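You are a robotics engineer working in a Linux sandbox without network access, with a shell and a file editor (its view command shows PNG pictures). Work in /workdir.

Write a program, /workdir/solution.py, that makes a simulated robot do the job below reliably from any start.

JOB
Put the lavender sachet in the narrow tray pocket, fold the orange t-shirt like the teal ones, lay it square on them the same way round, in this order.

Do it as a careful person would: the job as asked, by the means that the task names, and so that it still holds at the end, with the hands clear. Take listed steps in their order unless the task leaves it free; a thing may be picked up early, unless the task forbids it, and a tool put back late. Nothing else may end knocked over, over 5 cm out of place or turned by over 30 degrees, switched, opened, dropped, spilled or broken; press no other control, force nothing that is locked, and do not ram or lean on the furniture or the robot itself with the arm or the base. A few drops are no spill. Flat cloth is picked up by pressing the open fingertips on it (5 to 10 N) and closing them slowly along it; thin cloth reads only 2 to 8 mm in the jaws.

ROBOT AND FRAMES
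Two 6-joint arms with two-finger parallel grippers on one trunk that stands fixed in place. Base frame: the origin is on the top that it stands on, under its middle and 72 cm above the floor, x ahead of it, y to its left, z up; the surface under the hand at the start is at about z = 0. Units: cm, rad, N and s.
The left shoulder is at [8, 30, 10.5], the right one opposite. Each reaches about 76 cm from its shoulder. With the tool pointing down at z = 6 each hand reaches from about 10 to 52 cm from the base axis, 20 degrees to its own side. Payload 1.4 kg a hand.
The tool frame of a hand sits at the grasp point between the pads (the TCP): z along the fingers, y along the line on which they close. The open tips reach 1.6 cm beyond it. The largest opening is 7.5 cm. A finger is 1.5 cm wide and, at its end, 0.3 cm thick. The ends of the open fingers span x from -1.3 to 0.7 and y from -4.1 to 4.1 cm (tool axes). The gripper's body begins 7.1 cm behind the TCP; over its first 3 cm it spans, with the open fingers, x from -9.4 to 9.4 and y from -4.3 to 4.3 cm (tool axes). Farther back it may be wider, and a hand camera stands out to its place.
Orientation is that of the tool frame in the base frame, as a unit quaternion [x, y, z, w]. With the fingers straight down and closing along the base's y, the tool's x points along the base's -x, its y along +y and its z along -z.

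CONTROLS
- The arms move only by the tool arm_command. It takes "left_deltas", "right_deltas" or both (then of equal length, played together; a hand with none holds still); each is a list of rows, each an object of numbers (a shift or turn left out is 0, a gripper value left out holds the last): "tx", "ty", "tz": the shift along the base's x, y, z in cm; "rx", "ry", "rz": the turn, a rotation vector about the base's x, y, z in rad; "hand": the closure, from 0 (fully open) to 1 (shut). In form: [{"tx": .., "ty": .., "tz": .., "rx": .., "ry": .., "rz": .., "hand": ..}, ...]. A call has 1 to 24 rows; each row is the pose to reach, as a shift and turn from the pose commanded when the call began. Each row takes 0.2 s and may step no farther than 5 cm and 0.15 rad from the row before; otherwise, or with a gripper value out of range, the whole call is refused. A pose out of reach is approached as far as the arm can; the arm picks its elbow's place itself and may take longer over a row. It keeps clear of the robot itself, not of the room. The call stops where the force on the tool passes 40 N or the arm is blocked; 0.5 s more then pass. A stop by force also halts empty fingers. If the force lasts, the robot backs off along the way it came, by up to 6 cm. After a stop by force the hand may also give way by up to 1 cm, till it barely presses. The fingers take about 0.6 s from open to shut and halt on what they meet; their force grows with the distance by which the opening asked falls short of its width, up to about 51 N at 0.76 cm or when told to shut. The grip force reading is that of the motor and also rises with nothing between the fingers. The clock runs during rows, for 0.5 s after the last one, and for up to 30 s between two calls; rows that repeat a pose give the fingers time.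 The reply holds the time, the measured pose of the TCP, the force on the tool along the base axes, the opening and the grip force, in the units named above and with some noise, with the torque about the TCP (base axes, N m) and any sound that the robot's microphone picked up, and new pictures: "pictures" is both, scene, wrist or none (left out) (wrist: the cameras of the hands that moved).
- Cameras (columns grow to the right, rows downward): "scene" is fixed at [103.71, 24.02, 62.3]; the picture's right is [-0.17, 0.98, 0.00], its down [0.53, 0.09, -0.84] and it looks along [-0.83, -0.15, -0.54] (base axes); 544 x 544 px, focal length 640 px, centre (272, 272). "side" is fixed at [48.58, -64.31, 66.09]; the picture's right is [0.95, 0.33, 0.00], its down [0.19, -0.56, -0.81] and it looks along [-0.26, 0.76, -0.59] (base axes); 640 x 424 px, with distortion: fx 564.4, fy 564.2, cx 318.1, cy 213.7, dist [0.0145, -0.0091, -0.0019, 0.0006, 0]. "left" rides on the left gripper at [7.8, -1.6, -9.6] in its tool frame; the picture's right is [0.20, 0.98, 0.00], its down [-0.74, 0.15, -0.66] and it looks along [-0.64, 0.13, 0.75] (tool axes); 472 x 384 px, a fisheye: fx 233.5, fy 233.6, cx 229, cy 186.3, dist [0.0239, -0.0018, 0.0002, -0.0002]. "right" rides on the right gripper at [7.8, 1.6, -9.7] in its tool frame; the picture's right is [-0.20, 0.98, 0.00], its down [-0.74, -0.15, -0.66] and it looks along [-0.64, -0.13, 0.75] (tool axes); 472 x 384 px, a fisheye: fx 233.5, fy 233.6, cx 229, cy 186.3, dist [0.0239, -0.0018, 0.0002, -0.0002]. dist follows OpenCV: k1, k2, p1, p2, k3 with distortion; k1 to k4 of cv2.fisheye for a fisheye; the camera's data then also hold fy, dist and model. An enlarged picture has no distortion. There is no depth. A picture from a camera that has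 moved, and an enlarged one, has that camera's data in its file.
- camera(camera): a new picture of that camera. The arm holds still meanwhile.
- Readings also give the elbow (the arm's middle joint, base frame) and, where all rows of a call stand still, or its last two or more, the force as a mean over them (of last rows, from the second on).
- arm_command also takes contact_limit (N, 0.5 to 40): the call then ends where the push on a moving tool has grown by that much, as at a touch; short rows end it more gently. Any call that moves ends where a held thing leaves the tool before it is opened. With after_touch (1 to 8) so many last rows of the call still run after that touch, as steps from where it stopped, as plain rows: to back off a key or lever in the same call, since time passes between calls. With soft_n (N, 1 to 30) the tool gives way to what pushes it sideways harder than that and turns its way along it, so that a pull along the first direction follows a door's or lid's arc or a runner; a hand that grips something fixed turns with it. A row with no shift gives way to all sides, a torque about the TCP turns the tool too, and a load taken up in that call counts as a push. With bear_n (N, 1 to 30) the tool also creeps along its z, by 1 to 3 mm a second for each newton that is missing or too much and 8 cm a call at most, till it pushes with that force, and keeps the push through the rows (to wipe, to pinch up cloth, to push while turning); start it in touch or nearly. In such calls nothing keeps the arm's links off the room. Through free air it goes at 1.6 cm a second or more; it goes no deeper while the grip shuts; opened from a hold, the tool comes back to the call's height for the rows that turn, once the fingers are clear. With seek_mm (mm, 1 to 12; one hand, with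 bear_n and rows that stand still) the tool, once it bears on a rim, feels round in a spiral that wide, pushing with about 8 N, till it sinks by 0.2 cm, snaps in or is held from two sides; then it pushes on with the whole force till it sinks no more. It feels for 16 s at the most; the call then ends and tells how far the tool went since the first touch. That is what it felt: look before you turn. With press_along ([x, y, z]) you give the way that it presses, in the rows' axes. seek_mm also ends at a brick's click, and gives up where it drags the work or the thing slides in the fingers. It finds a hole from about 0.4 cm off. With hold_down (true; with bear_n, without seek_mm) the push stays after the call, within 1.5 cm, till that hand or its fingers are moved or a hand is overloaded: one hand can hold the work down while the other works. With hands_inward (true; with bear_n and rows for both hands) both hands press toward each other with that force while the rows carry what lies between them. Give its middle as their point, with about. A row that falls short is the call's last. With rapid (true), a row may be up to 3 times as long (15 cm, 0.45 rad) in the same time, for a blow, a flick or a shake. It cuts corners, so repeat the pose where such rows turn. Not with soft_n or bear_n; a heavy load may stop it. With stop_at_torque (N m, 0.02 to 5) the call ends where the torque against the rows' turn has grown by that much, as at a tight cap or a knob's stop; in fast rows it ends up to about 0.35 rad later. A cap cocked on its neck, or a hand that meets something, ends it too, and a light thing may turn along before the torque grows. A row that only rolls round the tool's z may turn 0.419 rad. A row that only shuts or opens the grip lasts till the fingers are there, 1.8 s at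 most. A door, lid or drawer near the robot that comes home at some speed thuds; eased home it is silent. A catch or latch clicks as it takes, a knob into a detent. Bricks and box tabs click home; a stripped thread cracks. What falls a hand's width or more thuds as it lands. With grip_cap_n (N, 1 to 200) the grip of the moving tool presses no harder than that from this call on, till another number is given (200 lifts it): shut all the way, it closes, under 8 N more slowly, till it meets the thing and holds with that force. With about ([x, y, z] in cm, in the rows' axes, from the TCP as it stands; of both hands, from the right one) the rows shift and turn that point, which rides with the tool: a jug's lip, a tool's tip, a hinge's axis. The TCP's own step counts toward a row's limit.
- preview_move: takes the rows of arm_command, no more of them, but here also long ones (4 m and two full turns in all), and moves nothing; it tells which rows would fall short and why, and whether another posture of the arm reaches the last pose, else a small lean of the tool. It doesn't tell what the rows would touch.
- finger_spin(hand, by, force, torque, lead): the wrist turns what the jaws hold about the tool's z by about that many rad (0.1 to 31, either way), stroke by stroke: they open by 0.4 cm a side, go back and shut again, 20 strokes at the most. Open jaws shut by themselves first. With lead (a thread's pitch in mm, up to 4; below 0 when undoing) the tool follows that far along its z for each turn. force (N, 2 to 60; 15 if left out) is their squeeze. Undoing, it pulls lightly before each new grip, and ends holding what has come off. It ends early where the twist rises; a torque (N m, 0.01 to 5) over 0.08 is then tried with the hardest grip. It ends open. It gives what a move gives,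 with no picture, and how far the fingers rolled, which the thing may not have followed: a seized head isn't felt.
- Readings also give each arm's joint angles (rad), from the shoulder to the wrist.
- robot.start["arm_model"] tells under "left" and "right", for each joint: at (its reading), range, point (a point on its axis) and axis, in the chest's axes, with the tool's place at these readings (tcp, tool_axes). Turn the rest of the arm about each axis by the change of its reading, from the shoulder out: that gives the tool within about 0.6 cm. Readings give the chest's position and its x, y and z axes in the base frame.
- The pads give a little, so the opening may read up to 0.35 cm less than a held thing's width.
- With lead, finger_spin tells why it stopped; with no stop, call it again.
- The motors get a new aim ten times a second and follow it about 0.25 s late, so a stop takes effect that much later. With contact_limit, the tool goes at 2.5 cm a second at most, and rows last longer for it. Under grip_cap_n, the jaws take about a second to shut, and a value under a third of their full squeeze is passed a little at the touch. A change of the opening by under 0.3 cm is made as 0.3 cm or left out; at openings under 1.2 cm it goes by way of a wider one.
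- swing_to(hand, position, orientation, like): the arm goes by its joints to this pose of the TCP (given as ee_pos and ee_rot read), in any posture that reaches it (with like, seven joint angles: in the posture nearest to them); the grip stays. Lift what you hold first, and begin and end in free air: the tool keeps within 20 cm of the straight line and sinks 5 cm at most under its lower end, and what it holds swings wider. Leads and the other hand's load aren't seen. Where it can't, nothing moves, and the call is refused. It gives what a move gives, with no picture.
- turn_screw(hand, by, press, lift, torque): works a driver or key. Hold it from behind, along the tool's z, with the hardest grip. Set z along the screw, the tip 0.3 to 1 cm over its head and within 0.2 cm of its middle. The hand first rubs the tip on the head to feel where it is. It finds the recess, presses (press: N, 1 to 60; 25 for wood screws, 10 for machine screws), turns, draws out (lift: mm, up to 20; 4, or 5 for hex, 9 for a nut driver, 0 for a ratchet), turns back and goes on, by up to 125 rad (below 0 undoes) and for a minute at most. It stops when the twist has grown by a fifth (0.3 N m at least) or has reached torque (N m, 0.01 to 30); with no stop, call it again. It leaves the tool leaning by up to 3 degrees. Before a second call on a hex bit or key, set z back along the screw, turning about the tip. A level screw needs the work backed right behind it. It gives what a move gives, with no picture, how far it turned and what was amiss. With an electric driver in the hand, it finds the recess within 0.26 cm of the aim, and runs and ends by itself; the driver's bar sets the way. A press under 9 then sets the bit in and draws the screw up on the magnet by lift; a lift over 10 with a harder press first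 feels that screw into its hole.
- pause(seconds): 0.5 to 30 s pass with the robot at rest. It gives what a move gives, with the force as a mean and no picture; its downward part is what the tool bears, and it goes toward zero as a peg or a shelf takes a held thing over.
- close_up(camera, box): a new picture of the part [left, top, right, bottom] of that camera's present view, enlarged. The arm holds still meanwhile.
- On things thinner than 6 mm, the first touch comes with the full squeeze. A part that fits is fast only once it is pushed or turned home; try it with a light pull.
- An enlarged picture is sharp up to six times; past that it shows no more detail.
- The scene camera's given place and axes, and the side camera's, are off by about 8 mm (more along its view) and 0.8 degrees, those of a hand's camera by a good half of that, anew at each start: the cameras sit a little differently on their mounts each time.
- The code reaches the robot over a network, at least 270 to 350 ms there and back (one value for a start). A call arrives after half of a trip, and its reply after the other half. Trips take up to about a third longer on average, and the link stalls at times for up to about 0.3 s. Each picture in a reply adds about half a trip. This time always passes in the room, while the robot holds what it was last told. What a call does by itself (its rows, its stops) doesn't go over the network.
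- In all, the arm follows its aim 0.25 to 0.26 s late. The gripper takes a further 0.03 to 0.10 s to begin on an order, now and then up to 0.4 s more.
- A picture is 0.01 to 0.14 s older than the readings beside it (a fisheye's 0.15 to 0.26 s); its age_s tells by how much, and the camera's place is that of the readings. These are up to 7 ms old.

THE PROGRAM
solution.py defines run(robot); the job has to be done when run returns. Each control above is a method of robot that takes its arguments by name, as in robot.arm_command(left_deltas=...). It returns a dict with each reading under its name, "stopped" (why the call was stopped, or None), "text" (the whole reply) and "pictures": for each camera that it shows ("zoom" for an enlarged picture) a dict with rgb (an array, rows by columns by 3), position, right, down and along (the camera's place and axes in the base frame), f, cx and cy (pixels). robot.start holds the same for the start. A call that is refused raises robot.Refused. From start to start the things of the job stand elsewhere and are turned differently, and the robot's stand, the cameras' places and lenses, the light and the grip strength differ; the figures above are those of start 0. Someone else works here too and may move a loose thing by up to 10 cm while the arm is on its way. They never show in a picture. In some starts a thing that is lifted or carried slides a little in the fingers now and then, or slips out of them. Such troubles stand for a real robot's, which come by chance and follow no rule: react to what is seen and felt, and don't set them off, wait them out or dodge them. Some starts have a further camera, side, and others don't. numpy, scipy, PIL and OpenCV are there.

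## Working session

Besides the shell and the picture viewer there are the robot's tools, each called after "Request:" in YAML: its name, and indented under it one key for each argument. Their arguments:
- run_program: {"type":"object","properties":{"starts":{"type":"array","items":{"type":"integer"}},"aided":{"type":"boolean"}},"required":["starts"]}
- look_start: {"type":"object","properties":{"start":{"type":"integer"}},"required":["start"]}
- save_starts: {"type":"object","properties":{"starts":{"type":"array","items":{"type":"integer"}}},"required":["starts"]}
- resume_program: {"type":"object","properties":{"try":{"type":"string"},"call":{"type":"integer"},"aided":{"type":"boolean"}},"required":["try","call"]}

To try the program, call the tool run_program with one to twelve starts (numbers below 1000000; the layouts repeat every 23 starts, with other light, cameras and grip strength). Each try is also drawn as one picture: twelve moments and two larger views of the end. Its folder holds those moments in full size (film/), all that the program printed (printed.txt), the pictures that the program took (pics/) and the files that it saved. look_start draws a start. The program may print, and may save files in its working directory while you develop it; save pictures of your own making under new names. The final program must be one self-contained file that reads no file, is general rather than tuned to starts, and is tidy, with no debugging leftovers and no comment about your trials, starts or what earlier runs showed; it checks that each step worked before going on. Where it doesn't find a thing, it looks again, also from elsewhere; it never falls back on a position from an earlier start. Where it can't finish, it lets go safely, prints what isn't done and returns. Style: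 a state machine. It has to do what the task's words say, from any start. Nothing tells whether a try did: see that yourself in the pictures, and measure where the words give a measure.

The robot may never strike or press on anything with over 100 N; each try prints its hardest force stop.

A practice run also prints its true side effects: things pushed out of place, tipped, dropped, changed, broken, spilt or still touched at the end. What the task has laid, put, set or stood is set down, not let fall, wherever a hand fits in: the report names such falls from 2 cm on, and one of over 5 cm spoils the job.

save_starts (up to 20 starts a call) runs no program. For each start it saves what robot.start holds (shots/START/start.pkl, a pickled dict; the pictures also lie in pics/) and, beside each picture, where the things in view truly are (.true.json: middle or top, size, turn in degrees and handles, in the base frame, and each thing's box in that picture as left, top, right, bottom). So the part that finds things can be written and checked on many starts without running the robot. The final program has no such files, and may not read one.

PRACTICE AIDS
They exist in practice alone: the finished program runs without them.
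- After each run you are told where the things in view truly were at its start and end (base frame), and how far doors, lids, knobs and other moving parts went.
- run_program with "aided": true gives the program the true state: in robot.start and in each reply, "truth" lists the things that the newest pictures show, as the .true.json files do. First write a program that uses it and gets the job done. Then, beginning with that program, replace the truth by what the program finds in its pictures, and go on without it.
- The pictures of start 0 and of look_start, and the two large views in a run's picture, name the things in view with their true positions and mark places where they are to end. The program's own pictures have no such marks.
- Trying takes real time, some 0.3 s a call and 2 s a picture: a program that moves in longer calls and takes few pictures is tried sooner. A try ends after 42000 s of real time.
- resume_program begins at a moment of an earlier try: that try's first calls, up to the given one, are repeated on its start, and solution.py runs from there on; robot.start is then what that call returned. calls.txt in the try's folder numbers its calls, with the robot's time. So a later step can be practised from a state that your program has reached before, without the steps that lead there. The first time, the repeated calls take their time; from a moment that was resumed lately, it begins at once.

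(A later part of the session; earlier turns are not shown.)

```bash
cd /workdir && cat src/b_arms.py; cat dev/trace.py; cat pk2.py; cat fin.py; cat sheet2.py
```

```text
# ---------------------------------------------------------------- motion

# One hand's goal in a step: what is None stays as it is, and the step takes at least `rows` rows.
To = namedtuple('To', 'p R jaws rows', defaults=(None, None, None, 1))
WIDE_OPEN = 7.5


class Arms:
    """Moves the fingertips along straight lines, turning the hands where they must to stay clear."""

    def __init__(self, robot):
        self.robot, self.reading, self.space = robot, dict(robot.start, pictures=dict(robot.start['pictures'])), Space()
        self.aim = {hand: self.pose(hand) for hand in HANDS}
        self.jaws = {hand: self.width(hand) for hand in HANDS}

    def pose(self, hand):
        R = Rotation.from_quat(self.reading[hand + '_ee_rot']).as_matrix()
        return np.array(self.reading[hand + '_ee_pos'], float) + TIP * R[:, 2], R

    def width(self, hand):
        return self.reading[hand + '_grip_width']

    def choose(self, wishes):
        resting = [spheres(hand, *self.aim[hand]) for hand in HANDS if hand not in wishes]
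        return self.space.choose(wishes, *resting)

    def move(self, *steps, stride=4.7, look=False, **options):
        """Plays steps, each a dict of hand -> To; with `look`, the hands come to rest and take pictures."""
        rows = self.plan(steps, stride)
        if look:
            rows = {hand: poses + poses[-1:] * 2 for hand, poses in rows.items()}
        count = max(map(len, rows.values()))
        for i in range(0, count, 24):
            if look and i + 24 >= count:
                options['pictures'] = 'wrist'
            self.send({hand: poses[i:i + 24] for hand, poses in rows.items()}, options)

    def plan(self, steps, stride):
        hands = [hand for hand in HANDS if any(hand in step for step in steps)]
        rows = {hand: [(*self.aim[hand], self.jaws[hand])] for hand in hands}
        for step in steps:
            start = {hand: To(*rows[hand][-1]) for hand in hands}
            goal = {hand: To(*(a if b is None else b for a, b in zip(start[hand], step.get(hand, To())))) for hand in hands}
            ends = {hand: (np.array([goal[hand].p], float), np.array([goal[hand].R])) for hand in hands}
            self.make_feasible(ends, 0.02)
            shift = {hand: ends[hand][0][0] - start[hand].p for hand in hands}
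            spin = {hand: turn_between(start[hand].R, ends[hand][1][0]) for hand in hands}
            n = math.ceil(max(max(goal[hand].rows, norm(shift[hand]) / stride, norm(spin[hand]) / 0.14) for hand in hands))
            f = np.arange(1, n + 1)[:, None] / n
            line = {hand: (start[hand].p + f * shift[hand], turn(f * spin[hand]) @ start[hand].R) for hand in hands}
            self.make_feasible(line, 0.0)
            for hand in hands:
                rows[hand] += zip(*line[hand], start[hand].jaws + f[:, 0] * (goal[hand].jaws - start[hand].jaws))
        return self.subdivided(rows)

    def make_feasible(self, poses, margin):
        """Turns the hands in rows of poses as far as needed; the arm that reaches less far gives way."""
        order = sorted(poses, key=lambda hand: -norm(poses[hand][0][-1, :2] - BASE[hand]))
        second = OTHER[order[0]]
        other = spheres(second, *poses.get(second, self.aim[second]))
        if second in poses:
            other[:, SHOULDER.stop - 1:, 2] = 1000.0
        for hand in order:
            ps, Rs = poses[hand]
            for i in np.nonzero(~self.space.allows(hand, ps, Rs, margin, other))[0]:
                Rs[i] = self.space.fit(hand, ps[i], Rs[i], margin, other[i] if other.ndim == 3 else other)
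            other = spheres(hand, ps, Rs)

    @staticmethod
    def subdivided(rows):
        """Splits rows that turn farther than the robot accepts."""
        out = {hand: [] for hand in rows}
        for i in range(1, max(map(len, rows.values()))):
            spin = {hand: turn_between(poses[i - 1][1], poses[i][1]) for hand, poses in rows.items()}
            n = max(1, *(math.ceil(norm(v) / 0.148) for v in spin.values()))
            for hand, poses in rows.items():
                (p0, R0, jaws0), (p1, _, jaws1) = poses[i - 1:i + 1]
                for f in np.arange(1, n + 1) / n:
                    out[hand].append((p0 + f * (p1 - p0), turn(f * spin[hand]) @ R0, jaws0 + f * (jaws1 - jaws0)))
        return out

    def send(self, rows, options):
        deltas = {}
        for hand, poses in rows.items():
            p0, R0 = self.aim[hand]
            values = [(*(p - p0 - TIP * (R - R0)[:, 2]), *turn_between(R0, R), np.clip(1 - jaws / WIDE_OPEN, 0, 1))
                      for p, R, jaws in poses]
            deltas[hand + '_deltas'] = [dict(zip(('tx', 'ty', 'tz', 'rx', 'ry', 'rz', 'hand'), map(float, v))) for v in values]
        try:
            reply = self.robot.arm_command(**deltas, **options)
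            fault = reply['stopped'] or ('a hand fell short' if 'out of reach' in reply['text'] else None)
        except self.robot.Refused as refusal:
            reply, fault = self.robot.pause(seconds=0.5), str(refusal)
        self.reading.update(reply, pictures=dict(reply.get('pictures') or {}))
        for hand, poses in rows.items():
            if fault:
                gripping = self.jaws[hand] == poses[-1][2] == 0 or self.width(hand) < 1.2
                self.aim[hand], self.jaws[hand] = self.pose(hand), 0.0 if gripping else self.width(hand)
            else:
                self.aim[hand], self.jaws[hand] = poses[-1][:2], poses[-1][2]
        if fault:
            raise (Slipped if 'left the tool' in fault else Trouble)(fault)


# ================= dev trace (not part of the final program)
import json, os, time, traceback
_log = None
def log(*a):
    global _log
    if _log is None: _log = open('log.txt', 'w')
    print(*a, file=_log, flush=True)
def start_no(): return int(os.getcwd().split('start')[-1].split('_')[0])
r1 = lambda v: np.round(np.asarray(v, float), 1).tolist()
class Stop(Exception): pass
LIMIT = 260
DEV = {'truth': [], 'calls': 0}
def true(name, top=False):
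    c = [t for t in DEV['truth'] if name in t['name']]
    return max(c, key=lambda t: t.get('centre', [0, 0, 0])[2]) if c else None

_send = Arms.send
def send(self, rows, options):
    t = time.time(); n = max(map(len, rows.values()))
    g = gap(*(spheres(h, *(tuple(np.array([r[k] for r in rows[h]]) for k in (0, 1)) if h in rows else self.aim[h])) for h in HANDS)).min()
    try: _send(self, rows, options)
    except Trouble as e:
        log('  FAULT', e, '|', self.reading['text'][:300].replace('\n', ' ')); raise
    finally:
        r = self.reading
        if r.get('truth'): DEV['truth'] = r['truth']
        log(f"[{r['time_s']:.1f} real {time.time() - t:.0f}] n{n} gap{g:.1f}", *(f"{h[0]} cmd{r1(rows[h][-1][0])} at{r1(self.pose(h)[0])} Fz{r[h + '_force'][2]} w{self.width(h)}" for h in rows), '/'.join(r.get('pictures') or ()) if options.get('pictures') else '')
    if r['time_s'] > LIMIT: raise Stop
Arms.send = send

class Counted:
    def __init__(self, robot): self._r = robot; self.start = robot.start; self.Refused = robot.Refused
    def _call(self, name, k):
        DEV['calls'] += 1; r = getattr(self._r, name)(**k)
        if r.get('truth'): DEV['truth'] = r['truth']
        if r.get('pictures'):
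            log('  PIC', DEV['calls'], DEV.get('tag') or DEV.get('state'), k.get('camera', '-'), *r['pictures'])
            if name == 'close_up' and k['camera'] not in HANDS and true('orange'): log('TRUTH', DEV.get('tag') or DEV.get('state'), DEV['job'].arms.reading['time_s'], DEV['calls'], json.dumps(true('orange')))
        return r
    def arm_command(self, **k): return self._call('arm_command', k)
    def close_up(self, **k): return self._call('close_up', k)
    def pause(self, **k): return self._call('pause', k)
    def camera(self, **k): return self._call('camera', k)

def film(job, tag, points, camera='side'):
    pics = job.arms.robot.start['pictures']; camera = camera if camera in pics else 'scene'
    p = dict(pics[camera]); p['position'] = np.array(p['position']); u = project(p, np.array(points, float)); size = np.array(p['rgb'].shape[1::-1])
    DEV['tag'] = tag; job.arms.robot.close_up(camera=camera, box=[int(v) for v in (*np.clip(u.min(0), 0, size - 61), *np.clip(u.max(0), 60, size - 1))]); DEV['tag'] = None

_close = Handling.look_closely
def look_closely(self, hand, grip, z=0.2, farther=0.0):
    seen = grip.point; o = _close(self, hand, grip, z, farther); s = true('orange'); R = self.arms.aim[hand][1]; err = ''
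    if grip.corner and s:
        oc = np.array(s['own_corners'])[:, :2]; i = norm(oc - grip.point).argmin(); err = f'corner{i} scene_err {r1(seen - oc[i])} wrist_err {r1(grip.point - oc[i])}'
    log('  GRIP', hand, r1(grip.point), 'moved', r1(grip.point - seen), err, 'yaw', round(math.degrees(angle(-R[:, 0]))), 'z', np.round(R[:, 2], 2).tolist()); return o
Handling.look_closely = look_closely

_pile = Job.set_pile
def set_pile(self, pile):
    _pile(self, pile); t = true('teal'); po = true('pocket')
    if t and po:
        f = Frame(t['centre'][:2], heading(math.radians(t['yaw'] - 90))); c = pile.point(-PILE[0] / 2)
        log('  PILE err s', r1(f.s(c)), 't', r1(f.t(c)), 'yaw', r1(math.degrees(wrap(angle(pile.along) - angle(f.along)))), 'pocket', r1(f.s(self.pocket.origin) - f.s(np.array(po['top'][:2]))))
Job.set_pile = set_pile

_measure = Job.measure
def measure(self, outline):
    c = _measure(self, outline); s = true('orange')
    log('  MEASURE hem', r1(self.shirt.origin), 'dir', r1(math.degrees(angle(self.shirt.along))), 'flat', c, 'area', round(area(outline.cloth)),
        'neck s,t', s and r1([self.shirt.s(np.array(s['neck'][:2])), self.shirt.t(np.array(s['neck'][:2]))]))
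    return c
Job.measure = measure

_half = Job.half_width
def half_width(self, outline, hand, stations):
    v = _half(self, outline, hand, stations); log('  half_width', hand, stations, v and r1(v)); return v
Job.half_width = half_width

_extents = Job.extents
def extents(frame, points):
    v = _extents(frame, points); log('  extents', r1(v)); return v
Job.extents = staticmethod(extents)

_collar = Job.collar_points
def collar_points(self, outline, frame):
    v = _collar(self, outline, frame); log('  collar', [r1([frame.s(p), frame.t(p)]) for p in v.values()]); return v
Job.collar_points = collar_points

_pocket = Job.find_pocket
def find_pocket(self):
    _pocket(self); po = true('pocket')
    if po:
        f = Frame(po['top'][:2], heading(math.radians(po['yaw'] - 90))); log('  POCKET err s', r1(f.s(self.pocket.origin)), 'yaw', r1(math.degrees(wrap(angle(self.pocket.along) - angle(f.along)))))
Job.find_pocket = find_pocket

_fold = Job.fold_on_pile
def fold_on_pile(self, near):
    f = _fold(self, near); log('  FOLD', f and r1([self.pile.s(f.origin), math.degrees(wrap(angle(f.along) - angle(self.pile.along)))]), 'expected', r1(self.pile.s(near))); return f
Job.fold_on_pile = fold_on_pile

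_hem = Job.hem_middle
def hem_middle(self, outline):
    p = _hem(self, outline); log('  HEM', r1([self.shirt.s(p), self.shirt.t(p)])); return p
Job.hem_middle = hem_middle

_table = Job.find_table
def find_table(self):
    _table(self); log('  EDGE', r1(self.table_edge))
Job.find_table = find_table

_sh = Job.shoulders
def shoulders(self, outline, neck):
    v = _sh(self, outline, neck); log('  SHOULDERS', r1(list(v.values()))); return v
Job.shoulders = shoulders

_pinch = Handling.pinch
def pinch(self, grips, look=True, **k):
    try: return _pinch(self, grips, look, **k)
    finally:
        if not look: log('  BLIND', *(f"{h[0]} st{r1([self.shirt.s(g.point), self.shirt.t(g.point)])} yaw{round(math.degrees(angle(-self.arms.aim[h][1][:, 0])))} z{np.round(self.arms.aim[h][1][:, 2], 2).tolist()}" for h, g in grips.items()))
Handling.pinch = pinch

def traced(name):
    f = getattr(Job, name)
    def g(self):
        DEV['state'] = name; log('STATE', name, 'frame', self.shirt and r1([*self.shirt.origin, math.degrees(angle(self.shirt.along))]))
        try: return f(self)
        except Trouble as e: log('TROUBLE', name, e); DEV['touched'] = True; raise
    g.__name__ = name; setattr(Job, name, g)

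def verdict():
    s, t, sa, po = true('orange'), true('teal'), true('sachet'), true('pocket')
    if not (s and t): return
    f = Frame(t['centre'][:2], heading(math.radians(t['yaw'] - 90))); q = np.array(s['corners'] + s['own_corners'] + [s['neck']])
    log('END', json.dumps(DEV['truth'])); t0 = DEV['teal0']
    log('TEAL moved', r1(np.array(t['centre']) - t0['centre']), t['yaw'] - t0['yaw'])
    log('VERDICT s', r1(f.s(q[:4, :2])), 't', r1(f.t(q[:4, :2])), 'top', s['top_z'], 'neck', r1([f.s(q[8, :2]), f.t(q[8, :2]), q[8, 2]]), 'own', [r1([f.s(p[:2]), f.t(p[:2]), p[2]]) for p in q[4:8]])

def variants(job, n): pass

def run(robot):
    DEV['truth'] = robot.start.get('truth', []); DEV['teal0'] = true('teal')
    try:
        job = DEV['job'] = Job(Counted(robot)); variants(job, start_no()); log('CAMERA', job.eyes.fixed)
        for name in ('survey', 'stow_sachet', 'check_sachet', 'take_first_sleeve', 'spread_by_sleeves', 'spread_by_hem', 'check_flat', 'fold_sides', 'fold_in_half', 'check_fold', 'stack', 'check_stack', 'free_sleeves'):
            if name in vars(Job) and getattr(Job, name).__qualname__.startswith('Job') or name in DEV.get('retrace', ()): traced(name)
        job.run()
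    except Stop: log('STOP'); print('time limit')
    except Exception as e: log('CRASH', traceback.format_exc()); print('crash', str(e)[:80])
    verdict()
"""pk2.py run starts: compact transfer analysis"""
exec(open('/workdir/dev/vt2.py').read())
R=lambda v:np.round(np.array(v,float),1).tolist()
def geo(f,s):
    q=np.array(s['corners']+s['own_corners'][:2]+[s['neck']]); c=np.c_[f.s(q[:,:2]),f.t(q[:,:2]),q[:,2]]; b=c[:4]; o=np.argsort(b[:,0]); nr,fr=b[o[:2]],b[o[2:]]; nr,fr=nr[np.argsort(-nr[:,1])],fr[np.argsort(-fr[:,1])]
    return dict(far=fr[:,0].mean(),neck=c[6,0],nt=c[6,1],ft=fr[:,1].mean(),yaw=math.degrees(math.atan2(fr[1,0]-fr[0,0],fr[0,1]-fr[1,1])),ax=math.degrees(angle(fr.mean(0)-c[6])),w=fr[0,1]-fr[1,1],wn=nr[0,1]-nr[1,1],hem=c[4:6,0].mean(),top=s['top_z'],nr=nr,fr=fr)
if __name__=='__main__':
  run=sys.argv[1]
  for n in map(int,sys.argv[2:]):
    d=f'runs/{run}_start{n}'; L=open(d+'/log.txt').read().splitlines(); E=json.loads([l for l in L if l.startswith('END')][-1][4:])
    i=[k for k,l in enumerate(L) if l.startswith('STATE stack')]
    if not i: continue
    i=i[-1]; fr=eval(L[i].split('frame')[1]); S=Frame(fr[:2],heading(math.radians(fr[2])))
    t=max((t for t in E if 'teal' in t['name']),key=lambda t:t['centre'][2]); P=Frame(t['centre'][:2],heading(math.radians(t['yaw']-90)))
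    st=stages(d); a=geo(S,[x for x in st if x[0]=='check_fold'][-1][1]); e=[x for x in st if x[0]=='end']
    if not e: continue
    b=geo(P,e[0][1]); ex=eval([l for l in L[i:] if 'extents' in l][0].split('extents')[1])
    W=[l for l in L[i:] if l.startswith('[') and 'l cmd' in l and 'r cmd' in l and re.search(r'w[01]\.\d+ r',l)][:5]
    H=lambda l,f,k='at':np.array([[f.s(np.array(eval(p))[:2]),f.t(np.array(eval(p))[:2]),eval(p)[2]] for p in re.findall(k+r'(\[.*?\])',l)])
    h0,h1,c1=H(W[0],S),H(W[-1],P),H(W[-1],P,'cmd'); hy=lambda h:math.degrees(math.atan2(h[1,0]-h[0,0],h[0,1]-h[1,1]))
    F=[eval(l.split('FOLD')[1].split('expected')[0]) for l in L[i:] if 'FOLD' in l]
    pe=re.search(r's (\S+)',[l for l in L if 'PILE err' in l][-1])[1]
    print(f"{n:3d} table neck{a['neck']:5.1f} far{a['far']:5.1f} hem{a['hem']:4.1f} n2f{a['far']-a['neck']:5.1f} w{a['w']:5.1f}/{a['wn']:4.1f} top{a['top']} yaw{a['yaw']:3.0f} ax{a['ax']:3.0f} | seen{ex[0]:5.1f}{ex[1]:5.1f} pile{pe:>5} hands {h0[:,0].mean():.1f}>{h1[:,0].mean():.1f}(cmd{c1[:,0].mean():.1f}) t{h1[:,1].mean():.1f} yaw{hy(h0):.0f}>{hy(h1):.0f} FOLD{[f and round(f[1]) for f in F]} | end neck{b['neck']:5.1f} far{b['far']:5.1f} n2f{b['far']-b['neck']:5.1f} ctr{(b['far']+b['neck']-.2)/2:5.1f} t{b['nt']:5.1f}{b['ft']:5.1f} w{b['w']:5.1f}/{b['wn']:4.1f} yaw{b['yaw']:3.0f} ax{b['ax']:3.0f} top{b['top']}")
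"""fin.py run starts: end zoom + top view from the left wrist"""
exec(open('/workdir/dev/vt2.py').read())
run=sys.argv[1]; ims=[]; C=int(os.environ.get('C',310))
for n in map(int,sys.argv[2:]):
    d=f'runs/{run}_start{n}'; L=open(d+'/log.txt').read().splitlines(); E=json.loads([l for l in L if l.startswith('END')][-1][4:]); S=shots(d)
    z=[x for x in S if x[1]=='end']; c=np.zeros((C,2*C,3),np.uint8)
    if z:
        im=cv2.imread(z[-1][4]); s=C/max(im.shape[:2]); im=cv2.resize(im,None,fx=s,fy=s,interpolation=cv2.INTER_AREA)[:C,:C]; c[:im.shape[0],:im.shape[1]]=im
        t=max((t for t in E if 'teal' in t['name']),key=lambda t:t['centre'][2]); P=Frame(t['centre'][:2],heading(math.radians(t['yaw']-90)))
        f=[x for x in S if x[2]=='left' and not x[3]][-1][4]
        c[:,C:]=draw(handview(n,f,6.0),P.origin,16,size=C,text=str(n),polys=[(rect(P,(22.9,18.9)),(255,255,255))])
    ims.append(c)
grid(ims,int(os.environ.get('K',3)))
"""sheet2.py out cell run tags starts... : one row per start; tags = comma list of tag[:index] of the traced zooms"""
exec(open('/workdir/dev/vt2.py').read())
out,cell,run,tags=sys.argv[1],int(sys.argv[2]),sys.argv[3],sys.argv[4].split(',')
rows=[]
for n in sys.argv[5:]:
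    d=f'runs/{run}_start{n}'; st=stages(d); ims=[]
    for t in tags:
        name,_,i=t.partition(':'); c=np.zeros((int(cell*.85),cell,3),np.uint8); fs=[x[3] for x in st if x[0]==name]
        try:
            f=fs[int(i or 0)]; im=cv2.imread(f); s=min(cell/im.shape[1],c.shape[0]/im.shape[0]); im=cv2.resize(im,None,fx=s,fy=s,interpolation=cv2.INTER_AREA)[:c.shape[0],:cell]; c[:im.shape[0],:im.shape[1]]=im
            for col,w in (((0,0,0),3),((255,255,255),1)): cv2.putText(c,n+':'+os.path.basename(f)[:3],(2,12),0,.45,col,w)
        except IndexError: pass
        ims.append(c)
    rows.append(np.hstack(ims))
k=int(os.environ.get('K',1)); rows+=[rows[0]*0]*(-len(rows)%k)
cv2.imwrite(out,np.vstack([np.hstack(rows[i:i+k]) for i in range(0,len(rows),k)]))
```

```bash
cd /workdir && K=2 python sheet2.py /tmp/a.png 190 024 fold_sides:-1,swing:-1,check_fold:-1,end 7 147 21 114 9 15 19 111 127 3 18 && K=2 python sheet2.py /tmp/b.png 190 023 fold_sides:-1,swing:-1,check_fold:-1,end 7 2 147 21 114 6 15 19 111 127 3 10; python pk2.py 024 7 147 21 114 9 15 19 111 127 3 18; python pk2.py 023 7 2 147 21 114 6 15 19 111 127 3 10
```

```text
  7 table neck -3.7 far 18.2 hem 2.6 n2f 21.9 w 19.7/16.2 top4.2 yaw -0 ax  3 | seen -4.4 19.1 pile -0.5 hands 4.4>-2.1(cmd-2.3) t0.5 yaw-4>1 FOLD[-6, -3, 2] | end neck-10.8 far 10.2 n2f 20.9 ctr -0.4 t -2.7  0.8 w 19.8/17.0 yaw  7 ax  9 top9.4
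147 table neck -3.8 far 16.0 hem 0.0 n2f 19.8 w 19.8/16.2 top4.5 yaw  5 ax  1 | seen -3.6 17.6 pile -0.6 hands 4.7>-1.6(cmd-1.8) t0.4 yaw0>-7 FOLD[4, -2, -3] | end neck-10.9 far  8.4 n2f 19.3 ctr -1.3 t  1.3  0.3 w 20.4/17.7 yaw  1 ax -3 top9.6
 21 table neck -6.8 far 15.4 hem 1.6 n2f 22.2 w 19.4/14.3 top4.1 yaw  1 ax -0 | seen -7.1 16.7 pile  0.4 hands 4.4>0.9(cmd0.6) t-0.2 yaw-5>-12 FOLD[9, 0, -6] | end neck -3.5 far  9.9 n2f 13.4 ctr  3.1 t  1.2 -0.5 w 18.1/17.1 yaw -5 ax -7 top10.7
114 table neck -1.8 far 19.2 hem 1.9 n2f 21.0 w 20.1/16.6 top3.7 yaw  0 ax -0 | seen -1.9 20.8 pile  0.4 hands 4.8>-2.9(cmd-3.1) t-0.2 yaw2>-2 FOLD[-1, 0, -1] | end neck-10.7 far  9.4 n2f 20.1 ctr -0.7 t  0.5 -0.0 w 20.5/16.6 yaw -1 ax -2 top9.3
  9 table neck -2.8 far 17.1 hem 0.1 n2f 19.9 w 18.4/15.9 top5.7 yaw  0 ax  2 | seen -3.8 20.0 pile -0.5 hands 4.5>-3.0(cmd-3.2) t0.1 yaw0>-1 FOLD[0, 7, 5] | end neck-11.0 far  8.3 n2f 19.3 ctr -1.4 t  0.3 -1.2 w 18.3/13.4 yaw -8 ax -5 top10.2
 15 table neck -3.4 far 17.7 hem 1.6 n2f 21.1 w 20.2/14.8 top4.5 yaw -4 ax -2 | seen -2.2 19.0 pile  0.0 hands 4.5>-1.7(cmd-2.1) t-0.3 yaw2>-1 FOLD[-3, 4, 1] | end neck-11.5 far  8.8 n2f 20.3 ctr -1.4 t  0.0  0.7 w 19.3/15.6 yaw  0 ax  2 top9.8
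 19 table neck -2.8 far 16.7 hem 2.6 n2f 19.5 w 21.5/17.5 top5.1 yaw  2 ax  1 | seen -3.9 18.0 pile -0.8 hands 4.7>-1.9(cmd-2.3) t-0.3 yaw-2>-4 FOLD[0, 1, -2] | end neck-10.2 far  8.5 n2f 18.8 ctr -0.9 t  0.0  0.7 w 20.4/14.2 yaw  2 ax  2 top10.6
111 table neck -4.1 far 17.8 hem 2.2 n2f 21.9 w 18.7/15.4 top4.1 yaw  3 ax  1 | seen -2.8 19.8 pile -0.3 hands 4.7>-2.3(cmd-2.6) t-0.5 yaw-1>-6 FOLD[1, 3, 4] | end neck -9.0 far  9.2 n2f 18.2 ctr -0.0 t  0.2 -0.9 w 18.7/15.1 yaw -4 ax -3 top9.7
127 table neck -5.9 far 16.6 hem 3.0 n2f 22.5 w 19.6/16.6 top4.3 yaw  0 ax -2 | seen -4.9 17.8 pile -0.0 hands 4.6>-0.8(cmd-1.1) t0.6 yaw1>-7 FOLD[4, 3, -5] | end neck -3.4 far  9.6 n2f 13.0 ctr  3.0 t  1.0 -0.3 w 19.6/16.9 yaw -6 ax -6 top9.5
  3 table neck -2.0 far 17.8 hem 1.3 n2f 19.8 w 20.1/17.1 top5.4 yaw  4 ax  2 | seen -1.9 18.4 pile  0.2 hands 4.8>-1.9(cmd-2.3) t0.5 yaw-1>-3 FOLD[-1, 0, 0] | end neck -9.9 far  9.8 n2f 19.7 ctr -0.2 t -0.1  0.1 w 20.3/14.4 yaw  1 ax  1 top9.9
 18 table neck -3.1 far 18.7 hem 2.8 n2f 21.8 w 18.1/16.4 top4.3 yaw -1 ax -0 | seen -3.4 19.6 pile -0.3 hands 4.7>-2.3(cmd-2.5) t0.1 yaw3>-1 FOLD[-1, -3, -3] | end neck-10.7 far 10.3 n2f 21.0 ctr -0.3 t -0.2  0.4 w 18.4/17.4 yaw -1 ax  1 top8.7
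  7 table neck -2.8 far 17.2 hem 0.8 n2f 20.0 w 17.7/17.7 top4.0 yaw  2 ax  5 | seen -5.2 17.5 pile -0.4 hands 4.5>0.1(cmd-0.1) t1.0 yaw-1>-6 FOLD[1, 0, 0] | end neck -7.5 far 11.9 n2f 19.4 ctr  2.1 t -0.9  0.8 w 17.7/17.5 yaw  2 ax  5 top9.2
114 table neck -0.7 far 17.3 hem 0.6 n2f 17.9 w 20.1/17.7 top4.1 yaw -3 ax  1 | seen -2.6 19.0 pile  0.4 hands 4.9>-1.1(cmd-1.4) t0.3 yaw3>-4 FOLD[0, -4, -3] | end neck -7.4 far  9.5 n2f 17.0 ctr  0.9 t  1.0  1.0 w 19.7/18.8 yaw  0 ax  0 top9.7
  6 table neck -2.0 far 18.3 hem 1.3 n2f 20.3 w 18.4/17.2 top4.5 yaw -0 ax  1 | seen -3.9 18.9 pile -0.4 hands 4.5>-1.0(cmd-1.3) t0.1 yaw0>-4 FOLD[0, 0, -2] | end neck -8.3 far 11.2 n2f 19.5 ctr  1.4 t  1.0  0.3 w 18.7/13.9 yaw -2 ax -2 top9.2
 15 table neck -1.3 far 19.2 hem 1.9 n2f 20.5 w 20.0/19.9 top3.6 yaw  0 ax -2 | seen -0.5 20.0 pile  0.7 hands 4.8>-2.1(cmd-2.5) t0.5 yaw-1>-7 FOLD[5, 3, -1] | end neck -9.7 far  9.9 n2f 19.6 ctr  0.0 t  2.1  1.2 w 19.9/17.9 yaw -0 ax -2 top9.3
 19 table neck -2.6 far 18.7 hem 1.9 n2f 21.3 w 19.0/15.0 top4.0 yaw  3 ax  3 | seen -4.2 18.9 pile -0.7 hands 4.8>0.2(cmd0.0) t2.8 yaw-0>-16 FOLD[16, 14, 14] | end neck -8.6 far 12.4 n2f 21.0 ctr  1.8 t  0.7  1.0 w 18.9/14.7 yaw  7 ax  1 top10.2
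111 table neck -0.8 far 18.8 hem-0.1 n2f 19.6 w 18.4/17.4 top4.3 yaw -1 ax -1 | seen -1.2 20.4 pile -0.5 hands 4.6>-2.3(cmd-2.6) t1.4 yaw-2>-11 FOLD[7, 2, 4] | end neck -9.4 far  9.7 n2f 19.1 ctr  0.0 t  0.2  0.3 w 18.6/16.3 yaw  1 ax  0 top9.5
127 table neck -2.8 far 17.5 hem 1.4 n2f 20.3 w 18.7/15.8 top4.1 yaw  0 ax  3 | seen -3.0 18.7 pile -0.0 hands 4.7>-1.2(cmd-1.4) t1.1 yaw0>-8 FOLD[5, 0, -2] | end neck -8.5 far 10.4 n2f 18.9 ctr  0.9 t  0.8 -0.1 w 18.8/14.7 yaw -3 ax -3 top9.7
  3 table neck -2.8 far 18.1 hem 1.3 n2f 20.9 w 21.3/19.7 top3.7 yaw  1 ax  3 | seen -1.9 19.4 pile  0.0 hands 4.5>-1.8(cmd-2.1) t0.9 yaw-1>-5 FOLD[2, -1, 0] | end neck -8.7 far 10.2 n2f 19.0 ctr  0.6 t -0.4  0.3 w 21.1/17.1 yaw  3 ax  2 top9.5
 10 table neck -1.5 far 18.4 hem 0.1 n2f 19.9 w 17.7/16.6 top3.7 yaw  1 ax -3 | seen -2.9 18.7 pile -0.3 hands 4.5>-1.5(cmd-1.7) t0.1 yaw-0>-5 FOLD[0, 0, 0] | end neck -8.7 far 10.6 n2f 19.3 ctr  0.8 t -0.5 -0.5 w 17.7/17.0 yaw  0 ax  0 top8.7
```

View /tmp/a.png

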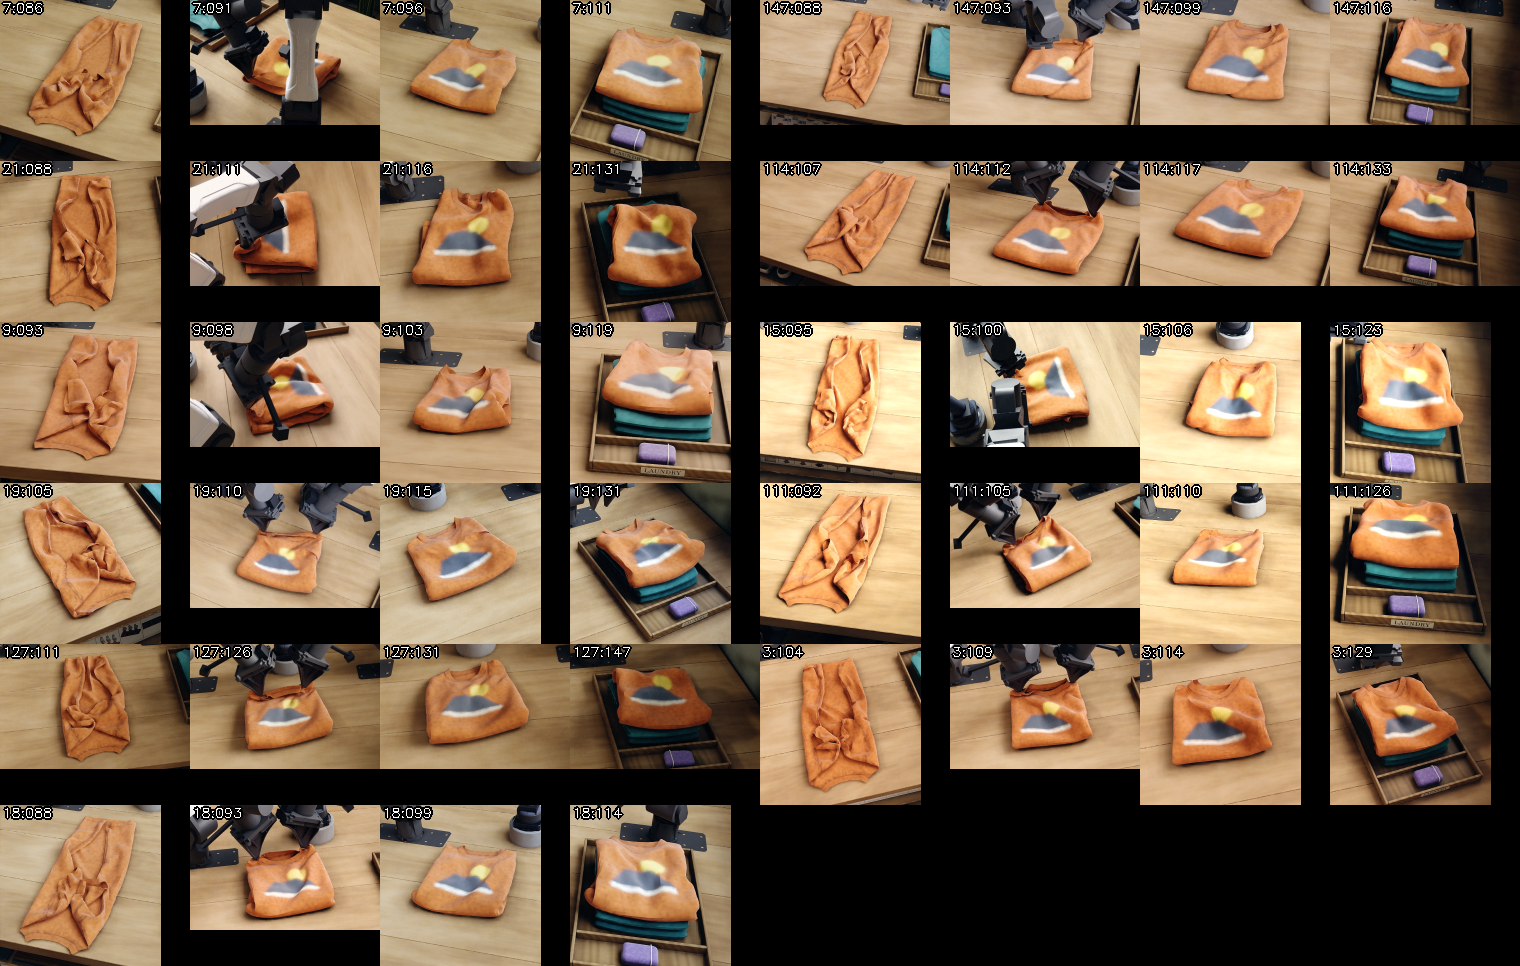

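View /tmp/b.png

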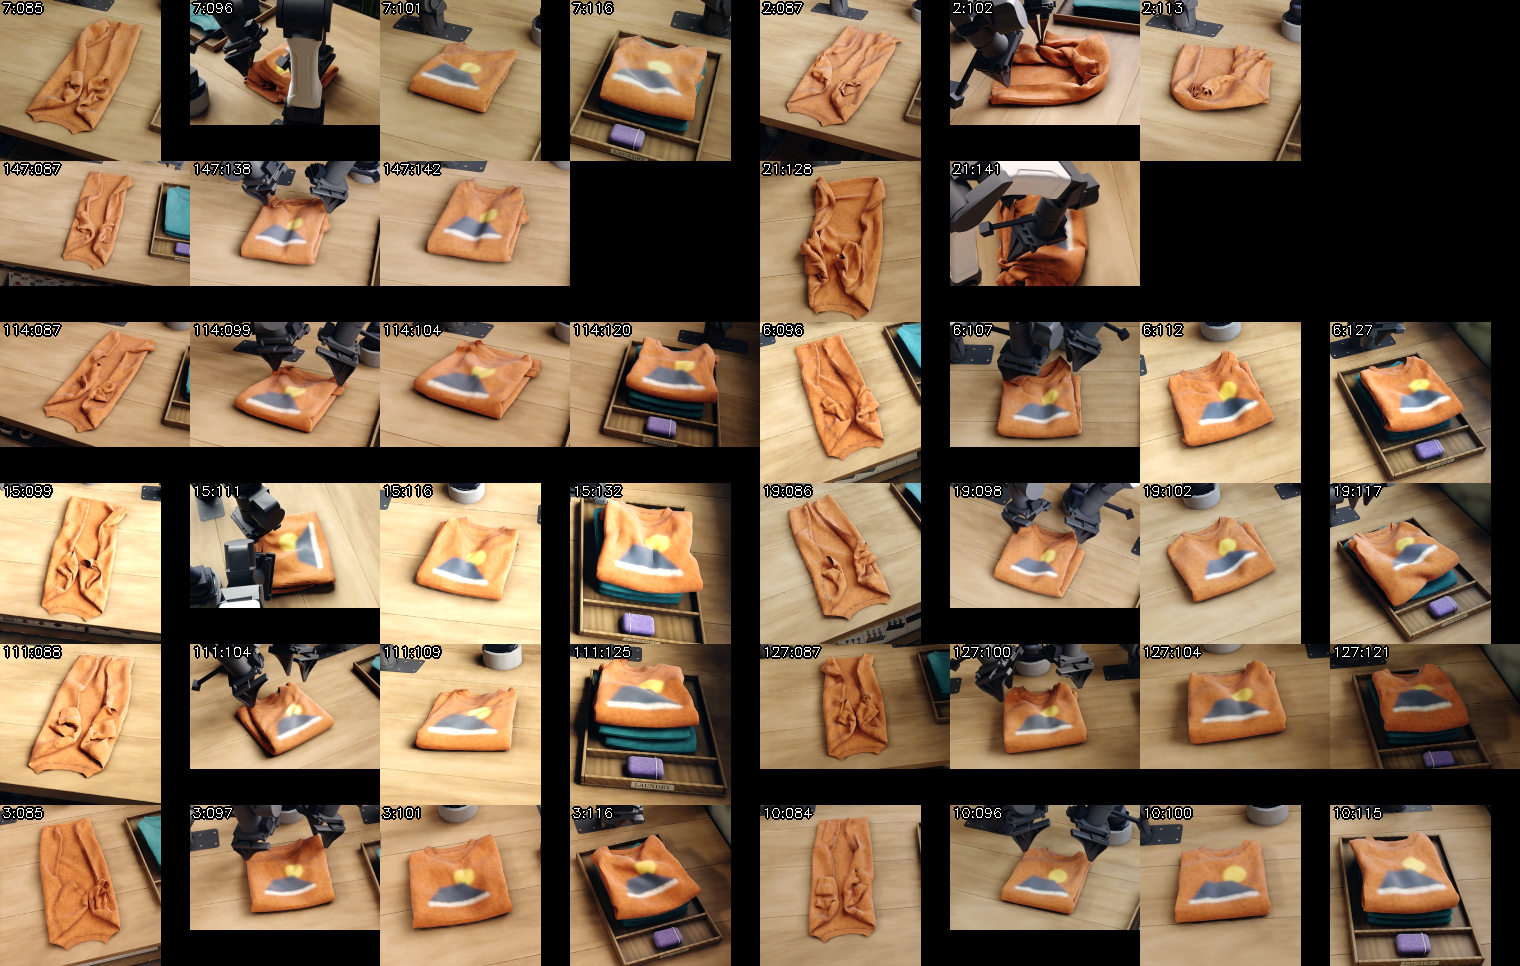

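```bash
cd /workdir && grep -n "def fold_in_half" -A 42 src_021/d_job.py; for n in 7 147 21 114 9 15 19 111 127 3 18; do echo "== $n"; grep -E "SHOULDERS|BLIND|TROUBLE fold_in" runs/024_start$n/log.txt; awk '/STATE fold_in_half/{f=1} f&&/^\[/{print} /STATE check_fold/{f=0}' runs/024_start$n/log.txt | grep -E "w0\.|w1\." | head -3 | cut -c1-200; done
```

```text
504:    def fold_in_half(self):
505-        """Takes both shoulders with the flaps under them and lays the collar just beyond the hem."""
506-        hem = self.hem_middle(self.overview(1.0))
507-        collar = self.collar_points(self.overview(0.5), self.shirt)
508-        neck = (collar['left'] + collar['right']) / 2
509-        shirt = self.shirt = Frame(hem, neck - hem)
510-
511-        def shoulder(hand, deeper):
512-            outward = SIDE[hand] * shirt.across
513-            return Grip(neck + 7.5 * outward - 2 * shirt.along, shirt.along + 1.2 * outward, -shirt.along - 0.42 * outward, corner=True,
514-                        offset=-deeper * shirt.along, bite=2.7, opening=3.8, doubt=3.0, tilt=0.5, turned=[SIDE[hand]])
515-
516-        grips = self.first_workable([{hand: shoulder(hand, deeper) for hand in HANDS} for deeper in (0, 1, 2, 3)])
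517-        # Each pinch that fails draws the shirt along.
518-        shirt = self.shirt = Frame(shirt.point(1.7 * self.pinch(grips)), shirt.along)
519-        shoulders = shirt.s(np.mean([grip.point for grip in grips.values()], 0))
520-        landings = {hand: at(shirt.point(self.LANDING + norm(grip.offset) + 0.4 * (shoulders - shirt.s(grip.point)), shirt.t(grip.middle())), 3.0)
521-                    for hand, grip in grips.items()}
522-        R = self.arms.choose({hand: ([p, p + 4 * UP + at(2 * shirt.along, 0)], *grips[hand].attitudes) for hand, p in landings.items()})
523-        self.swing_over({hand: (landings[hand], R[hand], self.ARC) for hand in HANDS}, count=8, stride=3.5)
524-
525-        def step(back, up, jaws, rows):
526-            return self.shifted(HANDS, lambda hand: -back * shirt.along, up, jaws, rows)
527-
528-        if self.MODE == 0:
529-            self.arms.move(step(0.8, 0.1, 3.4, 3))
530-            self.arms.move(step(1.8, 0.8, 3.4, 3), step(2.2, 7, 3.4, 3))
531-        elif self.MODE == 1:
532-            self.arms.move(step(0, 0, 1.2, 2), step(2.0, 0, 5.2, 4))
533-            self.arms.move(step(0, 7, 5.2, 3))
534-        else:
535-            self.arms.move(step(-0.3, 2.5, 0, 2), step(0.2, 2.5, 5.2, 3))
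536-            self.arms.move(step(0, 5, 5.2, 2))
537-        return self.check_fold
538-
539-    @staticmethod
540-    def extents(frame, points):
541-        """The near, far, right and left bounds of points in a frame."""
542-        return (*np.percentile(frame.s(points), [0.5, 99]), *np.percentile(frame.t(points), [0.7, 99.3]))
543-
544-    def check_fold(self):
545-        """Turns the shirt's frame square to the fold."""
546-        shirt, cloth = self.shirt, largest(self.overview(1.3).cloth)
== 7
  SHOULDERS [6.3, 6.7]
  BLIND l st[42.8, 5.8] yaw-66 z[0.24, -0.67, -0.71] r st[42.1, -6.9] yaw82 z[0.07, 0.56, -0.83]
[201.4 real 140] n13 gap6.7 l cmd[56.4, -5.9, -0.9] at[56.9, -6.5, 0.4] Fz1.0 w0.22 r cmd[56.4, -18.2, -0.9] at[56.3, -18.0, 1.3] Fz5.5 w0.29 
[206.4 real 207] n20 gap2.4 l cmd[13.4, -8.7, 3.0] at[13.6, -9.0, 3.7] Fz0.7 w0.22 r cmd[15.1, -20.9, 3.0] at[15.3, -20.5, 3.2] Fz1.6 w0.2 
== 147
  SHOULDERS [5.6, 5.5]
  BLIND l st[41.2, 5.1] yaw-53 z[0.39, -0.58, -0.71] r st[40.9, -5.7] yaw77 z[0.11, 0.47, -0.88]
[185.8 real 56] n13 gap2.0 l cmd[57.0, -10.9, -0.9] at[57.5, -11.9, 0.8] Fz3.7 w0.2 r cmd[56.2, -21.0, -0.9] at[56.5, -20.8, 0.5] Fz3.2 w0.2 
[190.8 real 127] n20 gap1.7 l cmd[14.5, -9.9, 3.0] at[14.9, -10.3, 3.9] Fz2.4 w0.2 r cmd[15.2, -20.0, 3.0] at[15.5, -19.7, 3.3] Fz2.5 w0.13 
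== 21
  SHOULDERS [7.2, 4.8]
  BLIND l st[41.2, 6.7] yaw-57 z[0.35, -0.61, -0.71] r st[40.9, -4.9] yaw73 z[0.14, 0.46, -0.88]
TROUBLE fold_in_half the fingers close on nothing
  SHOULDERS [7.1, 4.9]
  BLIND l st[41.3, 5.9] yaw-43 z[0.49, -0.5, -0.71] r st[42.1, -4.8] yaw73 z[0.17, 0.54, -0.83]
TROUBLE fold_in_half the fingers close on nothing
  SHOULDERS [6.4, 4.8]
  BLIND l st[40.1, 3.7] yaw-41 z[0.51, -0.48, -0.71] r st[40.6, -3.9] yaw76 z[0.18, 0.67, -0.72]
[180.9 real 69] n13 gap3.2 l cmd[53.9, -14.4, -0.9] at[54.7, -15.5, 1.7] Fz5.5 w0.2 r cmd[52.4, -25.3, -0.9] at[52.8, -25.2, 0.4] Fz3.0 w0.0 
[182.0 real 26] n1 gap3.9 l cmd[53.9, -14.4, 2.0] at[53.8, -14.7, 3.0] Fz-0.8 w0.2 r cmd[52.4, -25.3, 2.0] at[52.2, -25.2, 1.7] Fz-2.8 w0.0 
[202.2 real 65] n13 gap2.8 l cmd[54.3, -14.9, -0.9] at[55.1, -16.1, 1.7] Fz3.8 w0.27 r cmd[53.8, -24.7, -0.9] at[54.3, -24.6, 0.4] Fz5.0 w0.0 
== 114
  SHOULDERS [7.1, 6.7]
  BLIND l st[41.8, 6.7] yaw-63 z[0.28, -0.65, -0.71] r st[41.3, -6.8] yaw79 z[0.1, 0.47, -0.88]
[207.5 real 120] n13 gap5.7 l cmd[57.3, -5.8, -0.9] at[58.1, -6.8, 1.3] Fz4.1 w0.2 r cmd[56.7, -18.8, -0.9] at[57.0, -18.6, 0.6] Fz1.4 w0.2 
[212.4 real 149] n20 gap3.6 l cmd[15.5, -5.7, 3.0] at[15.8, -6.2, 3.9] Fz2.0 w0.2 r cmd[16.2, -18.7, 3.0] at[16.5, -18.3, 3.3] Fz2.1 w0.2 
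== 9
  SHOULDERS [6.5, 4.8]
  BLIND l st[41.5, 5.0] yaw-61 z[0.31, -0.64, -0.71] r st[40.5, -3.9] yaw81 z[0.09, 0.56, -0.83]
[194.5 real 66] n13 gap2.3 l cmd[56.5, -8.9, -0.9] at[57.0, -9.9, 0.7] Fz3.3 w0.22 r cmd[55.7, -17.3, -0.9] at[56.0, -17.1, 0.4] Fz0.1 w0.22 
[199.6 real 223] n20 gap3.3 l cmd[14.1, -10.2, 3.0] at[14.4, -10.6, 3.8] Fz2.2 w0.22 r cmd[15.6, -18.6, 3.0] at[15.6, -18.3, 3.3] Fz1.4 w0.22 
== 15
  SHOULDERS [6.4, 5.3]
  BLIND l st[40.7, 5.7] yaw-80 z[0.09, -0.47, -0.88] r st[40.4, -5.2] yaw78 z[0.14, 0.63, -0.76]
[203.2 real 219] n13 gap3.8 l cmd[52.7, 8.3, -0.9] at[53.0, 8.0, 0.9] Fz4.2 w0.18 r cmd[52.2, -2.3, -0.9] at[52.8, -1.7, 0.7] Fz3.6 w0.21 
[208.1 real 220] n19 gap3.6 l cmd[11.7, 9.1, 3.0] at[11.6, 8.7, 3.6] Fz2.5 w0.18 r cmd[11.8, -1.5, 3.0] at[12.0, -1.0, 3.7] Fz2.9 w0.21 
== 19
  SHOULDERS [7.0, 7.2]
  BLIND l st[40.5, 6.6] yaw-71 z[0.16, -0.45, -0.88] r st[39.1, -7.4] yaw87 z[0.04, 0.69, -0.72]
[240.8 real 78] n13 gap7.4 l cmd[54.6, 12.7, -0.9] at[55.1, 12.4, 0.3] Fz1.1 w0.23 r cmd[55.2, -1.1, -0.9] at[55.8, -0.3, 1.9] Fz4.5 w0.28 
[245.8 real 195] n19 gap4.6 l cmd[14.4, 7.0, 3.0] at[14.6, 6.6, 3.6] Fz3.7 w0.23 r cmd[17.7, -6.3, 3.0] at[17.7, -5.8, 3.7] Fz1.6 w0.25 
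== 111
  SHOULDERS [4.9, 6.5]
  BLIND l st[41.6, 4.3] yaw-76 z[0.14, -0.55, -0.83] r st[40.3, -6.6] yaw82 z[0.09, 0.64, -0.76]
TROUBLE fold_in_half the fingers close on nothing
  SHOULDERS [4.8, 6.3]
  BLIND l st[42.1, 4.2] yaw-75 z[0.17, -0.62, -0.76] r st[41.2, -5.7] yaw76 z[0.18, 0.67, -0.72]
[186.8 real 336] n13 gap5.1 l cmd[56.8, 7.9, -0.9] at[57.5, 7.6, 0.4] Fz1.4 w0.0 r cmd[56.1, -2.7, -0.9] at[56.6, -1.9, 1.8] Fz1.8 w0.0 
[187.8 real 28] n1 gap5.1 l cmd[56.8, 7.9, 2.0] at[56.7, 7.9, 2.0] Fz-2.7 w0.0 r cmd[56.1, -2.7, 2.0] at[56.1, -2.6, 2.9] Fz-3.0 w0.0 
[201.5 real 132] n13 gap5.1 l cmd[58.4, 8.3, -0.9] at[59.0, 8.0, 0.4] Fz3.0 w0.16 r cmd[58.0, -1.2, -0.9] at[58.8, -0.3, 2.0] Fz6.1 w0.32 
== 127
  SHOULDERS [6.6, 6.6]
  BLIND l st[40.7, 6.1] yaw-73 z[0.14, -0.46, -0.88] r st[40.5, -6.8] yaw84 z[0.07, 0.64, -0.76]
TROUBLE fold_in_half the fingers close on nothing
  SHOULDERS [7.0, 5.7]
  BLIND l st[41.1, 5.8] yaw-73 z[0.14, -0.46, -0.88] r st[41.3, -5.1] yaw84 z[0.07, 0.69, -0.72]
[239.2 real 274] n13 gap5.8 l cmd[54.2, 8.4, -0.9] at[54.9, 7.8, 0.5] Fz2.4 w0.2 r cmd[55.1, -4.1, -0.9] at[55.8, -3.3, 1.0] Fz2.2 w0.0 
[240.2 real 34] n1 gap5.8 l cmd[54.2, 8.4, 2.0] at[54.3, 8.3, 2.1] Fz-2.1 w0.2 r cmd[55.1, -4.1, 2.0] at[54.9, -4.0, 2.1] Fz-1.8 w0.0 
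[264.8 real 219] n13 gap4.2 l cmd[54.4, 8.1, -0.9] at[54.7, 7.4, 0.6] Fz2.4 w0.46 r cmd[55.6, -2.5, -0.9] at[56.4, -1.7, 1.0] Fz5.5 w0.21 
== 3
  SHOULDERS [6.9, 6.7]
  BLIND l st[38.7, 6.3] yaw-80 z[0.11, -0.64, -0.76] r st[38.9, -6.7] yaw77 z[0.11, 0.47, -0.88]
[227.9 real 114] n13 gap5.9 l cmd[54.8, 0.1, -0.9] at[55.4, -0.7, 1.0] Fz3.2 w0.17 r cmd[54.7, -12.6, -0.9] at[54.8, -12.3, 1.2] Fz3.6 w0.31 
[232.6 real 203] n18 gap3.2 l cmd[16.6, 1.2, 3.0] at[17.0, 0.7, 3.9] Fz2.0 w0.17 r cmd[16.1, -11.5, 3.0] at[16.6, -10.8, 3.6] Fz2.6 w0.27 
== 18
  SHOULDERS [6.2, 5.9]
  BLIND l st[42.9, 5.8] yaw-77 z[0.14, -0.63, -0.76] r st[42.4, -6.1] yaw80 z[0.08, 0.47, -0.88]
[187.7 real 225] n13 gap4.8 l cmd[54.0, -2.6, -0.9] at[54.6, -3.5, 0.7] Fz2.0 w0.21 r cmd[53.8, -14.2, -0.9] at[54.2, -13.9, 0.6] Fz4.3 w0.23 
[192.7 real 217] n20 gap1.8 l cmd[10.8, -3.8, 3.0] at[11.0, -4.2, 3.5] Fz3.1 w0.21 r cmd[11.6, -15.3, 3.0] at[11.6, -15.1, 3.3] Fz3.3 w0.21 
```

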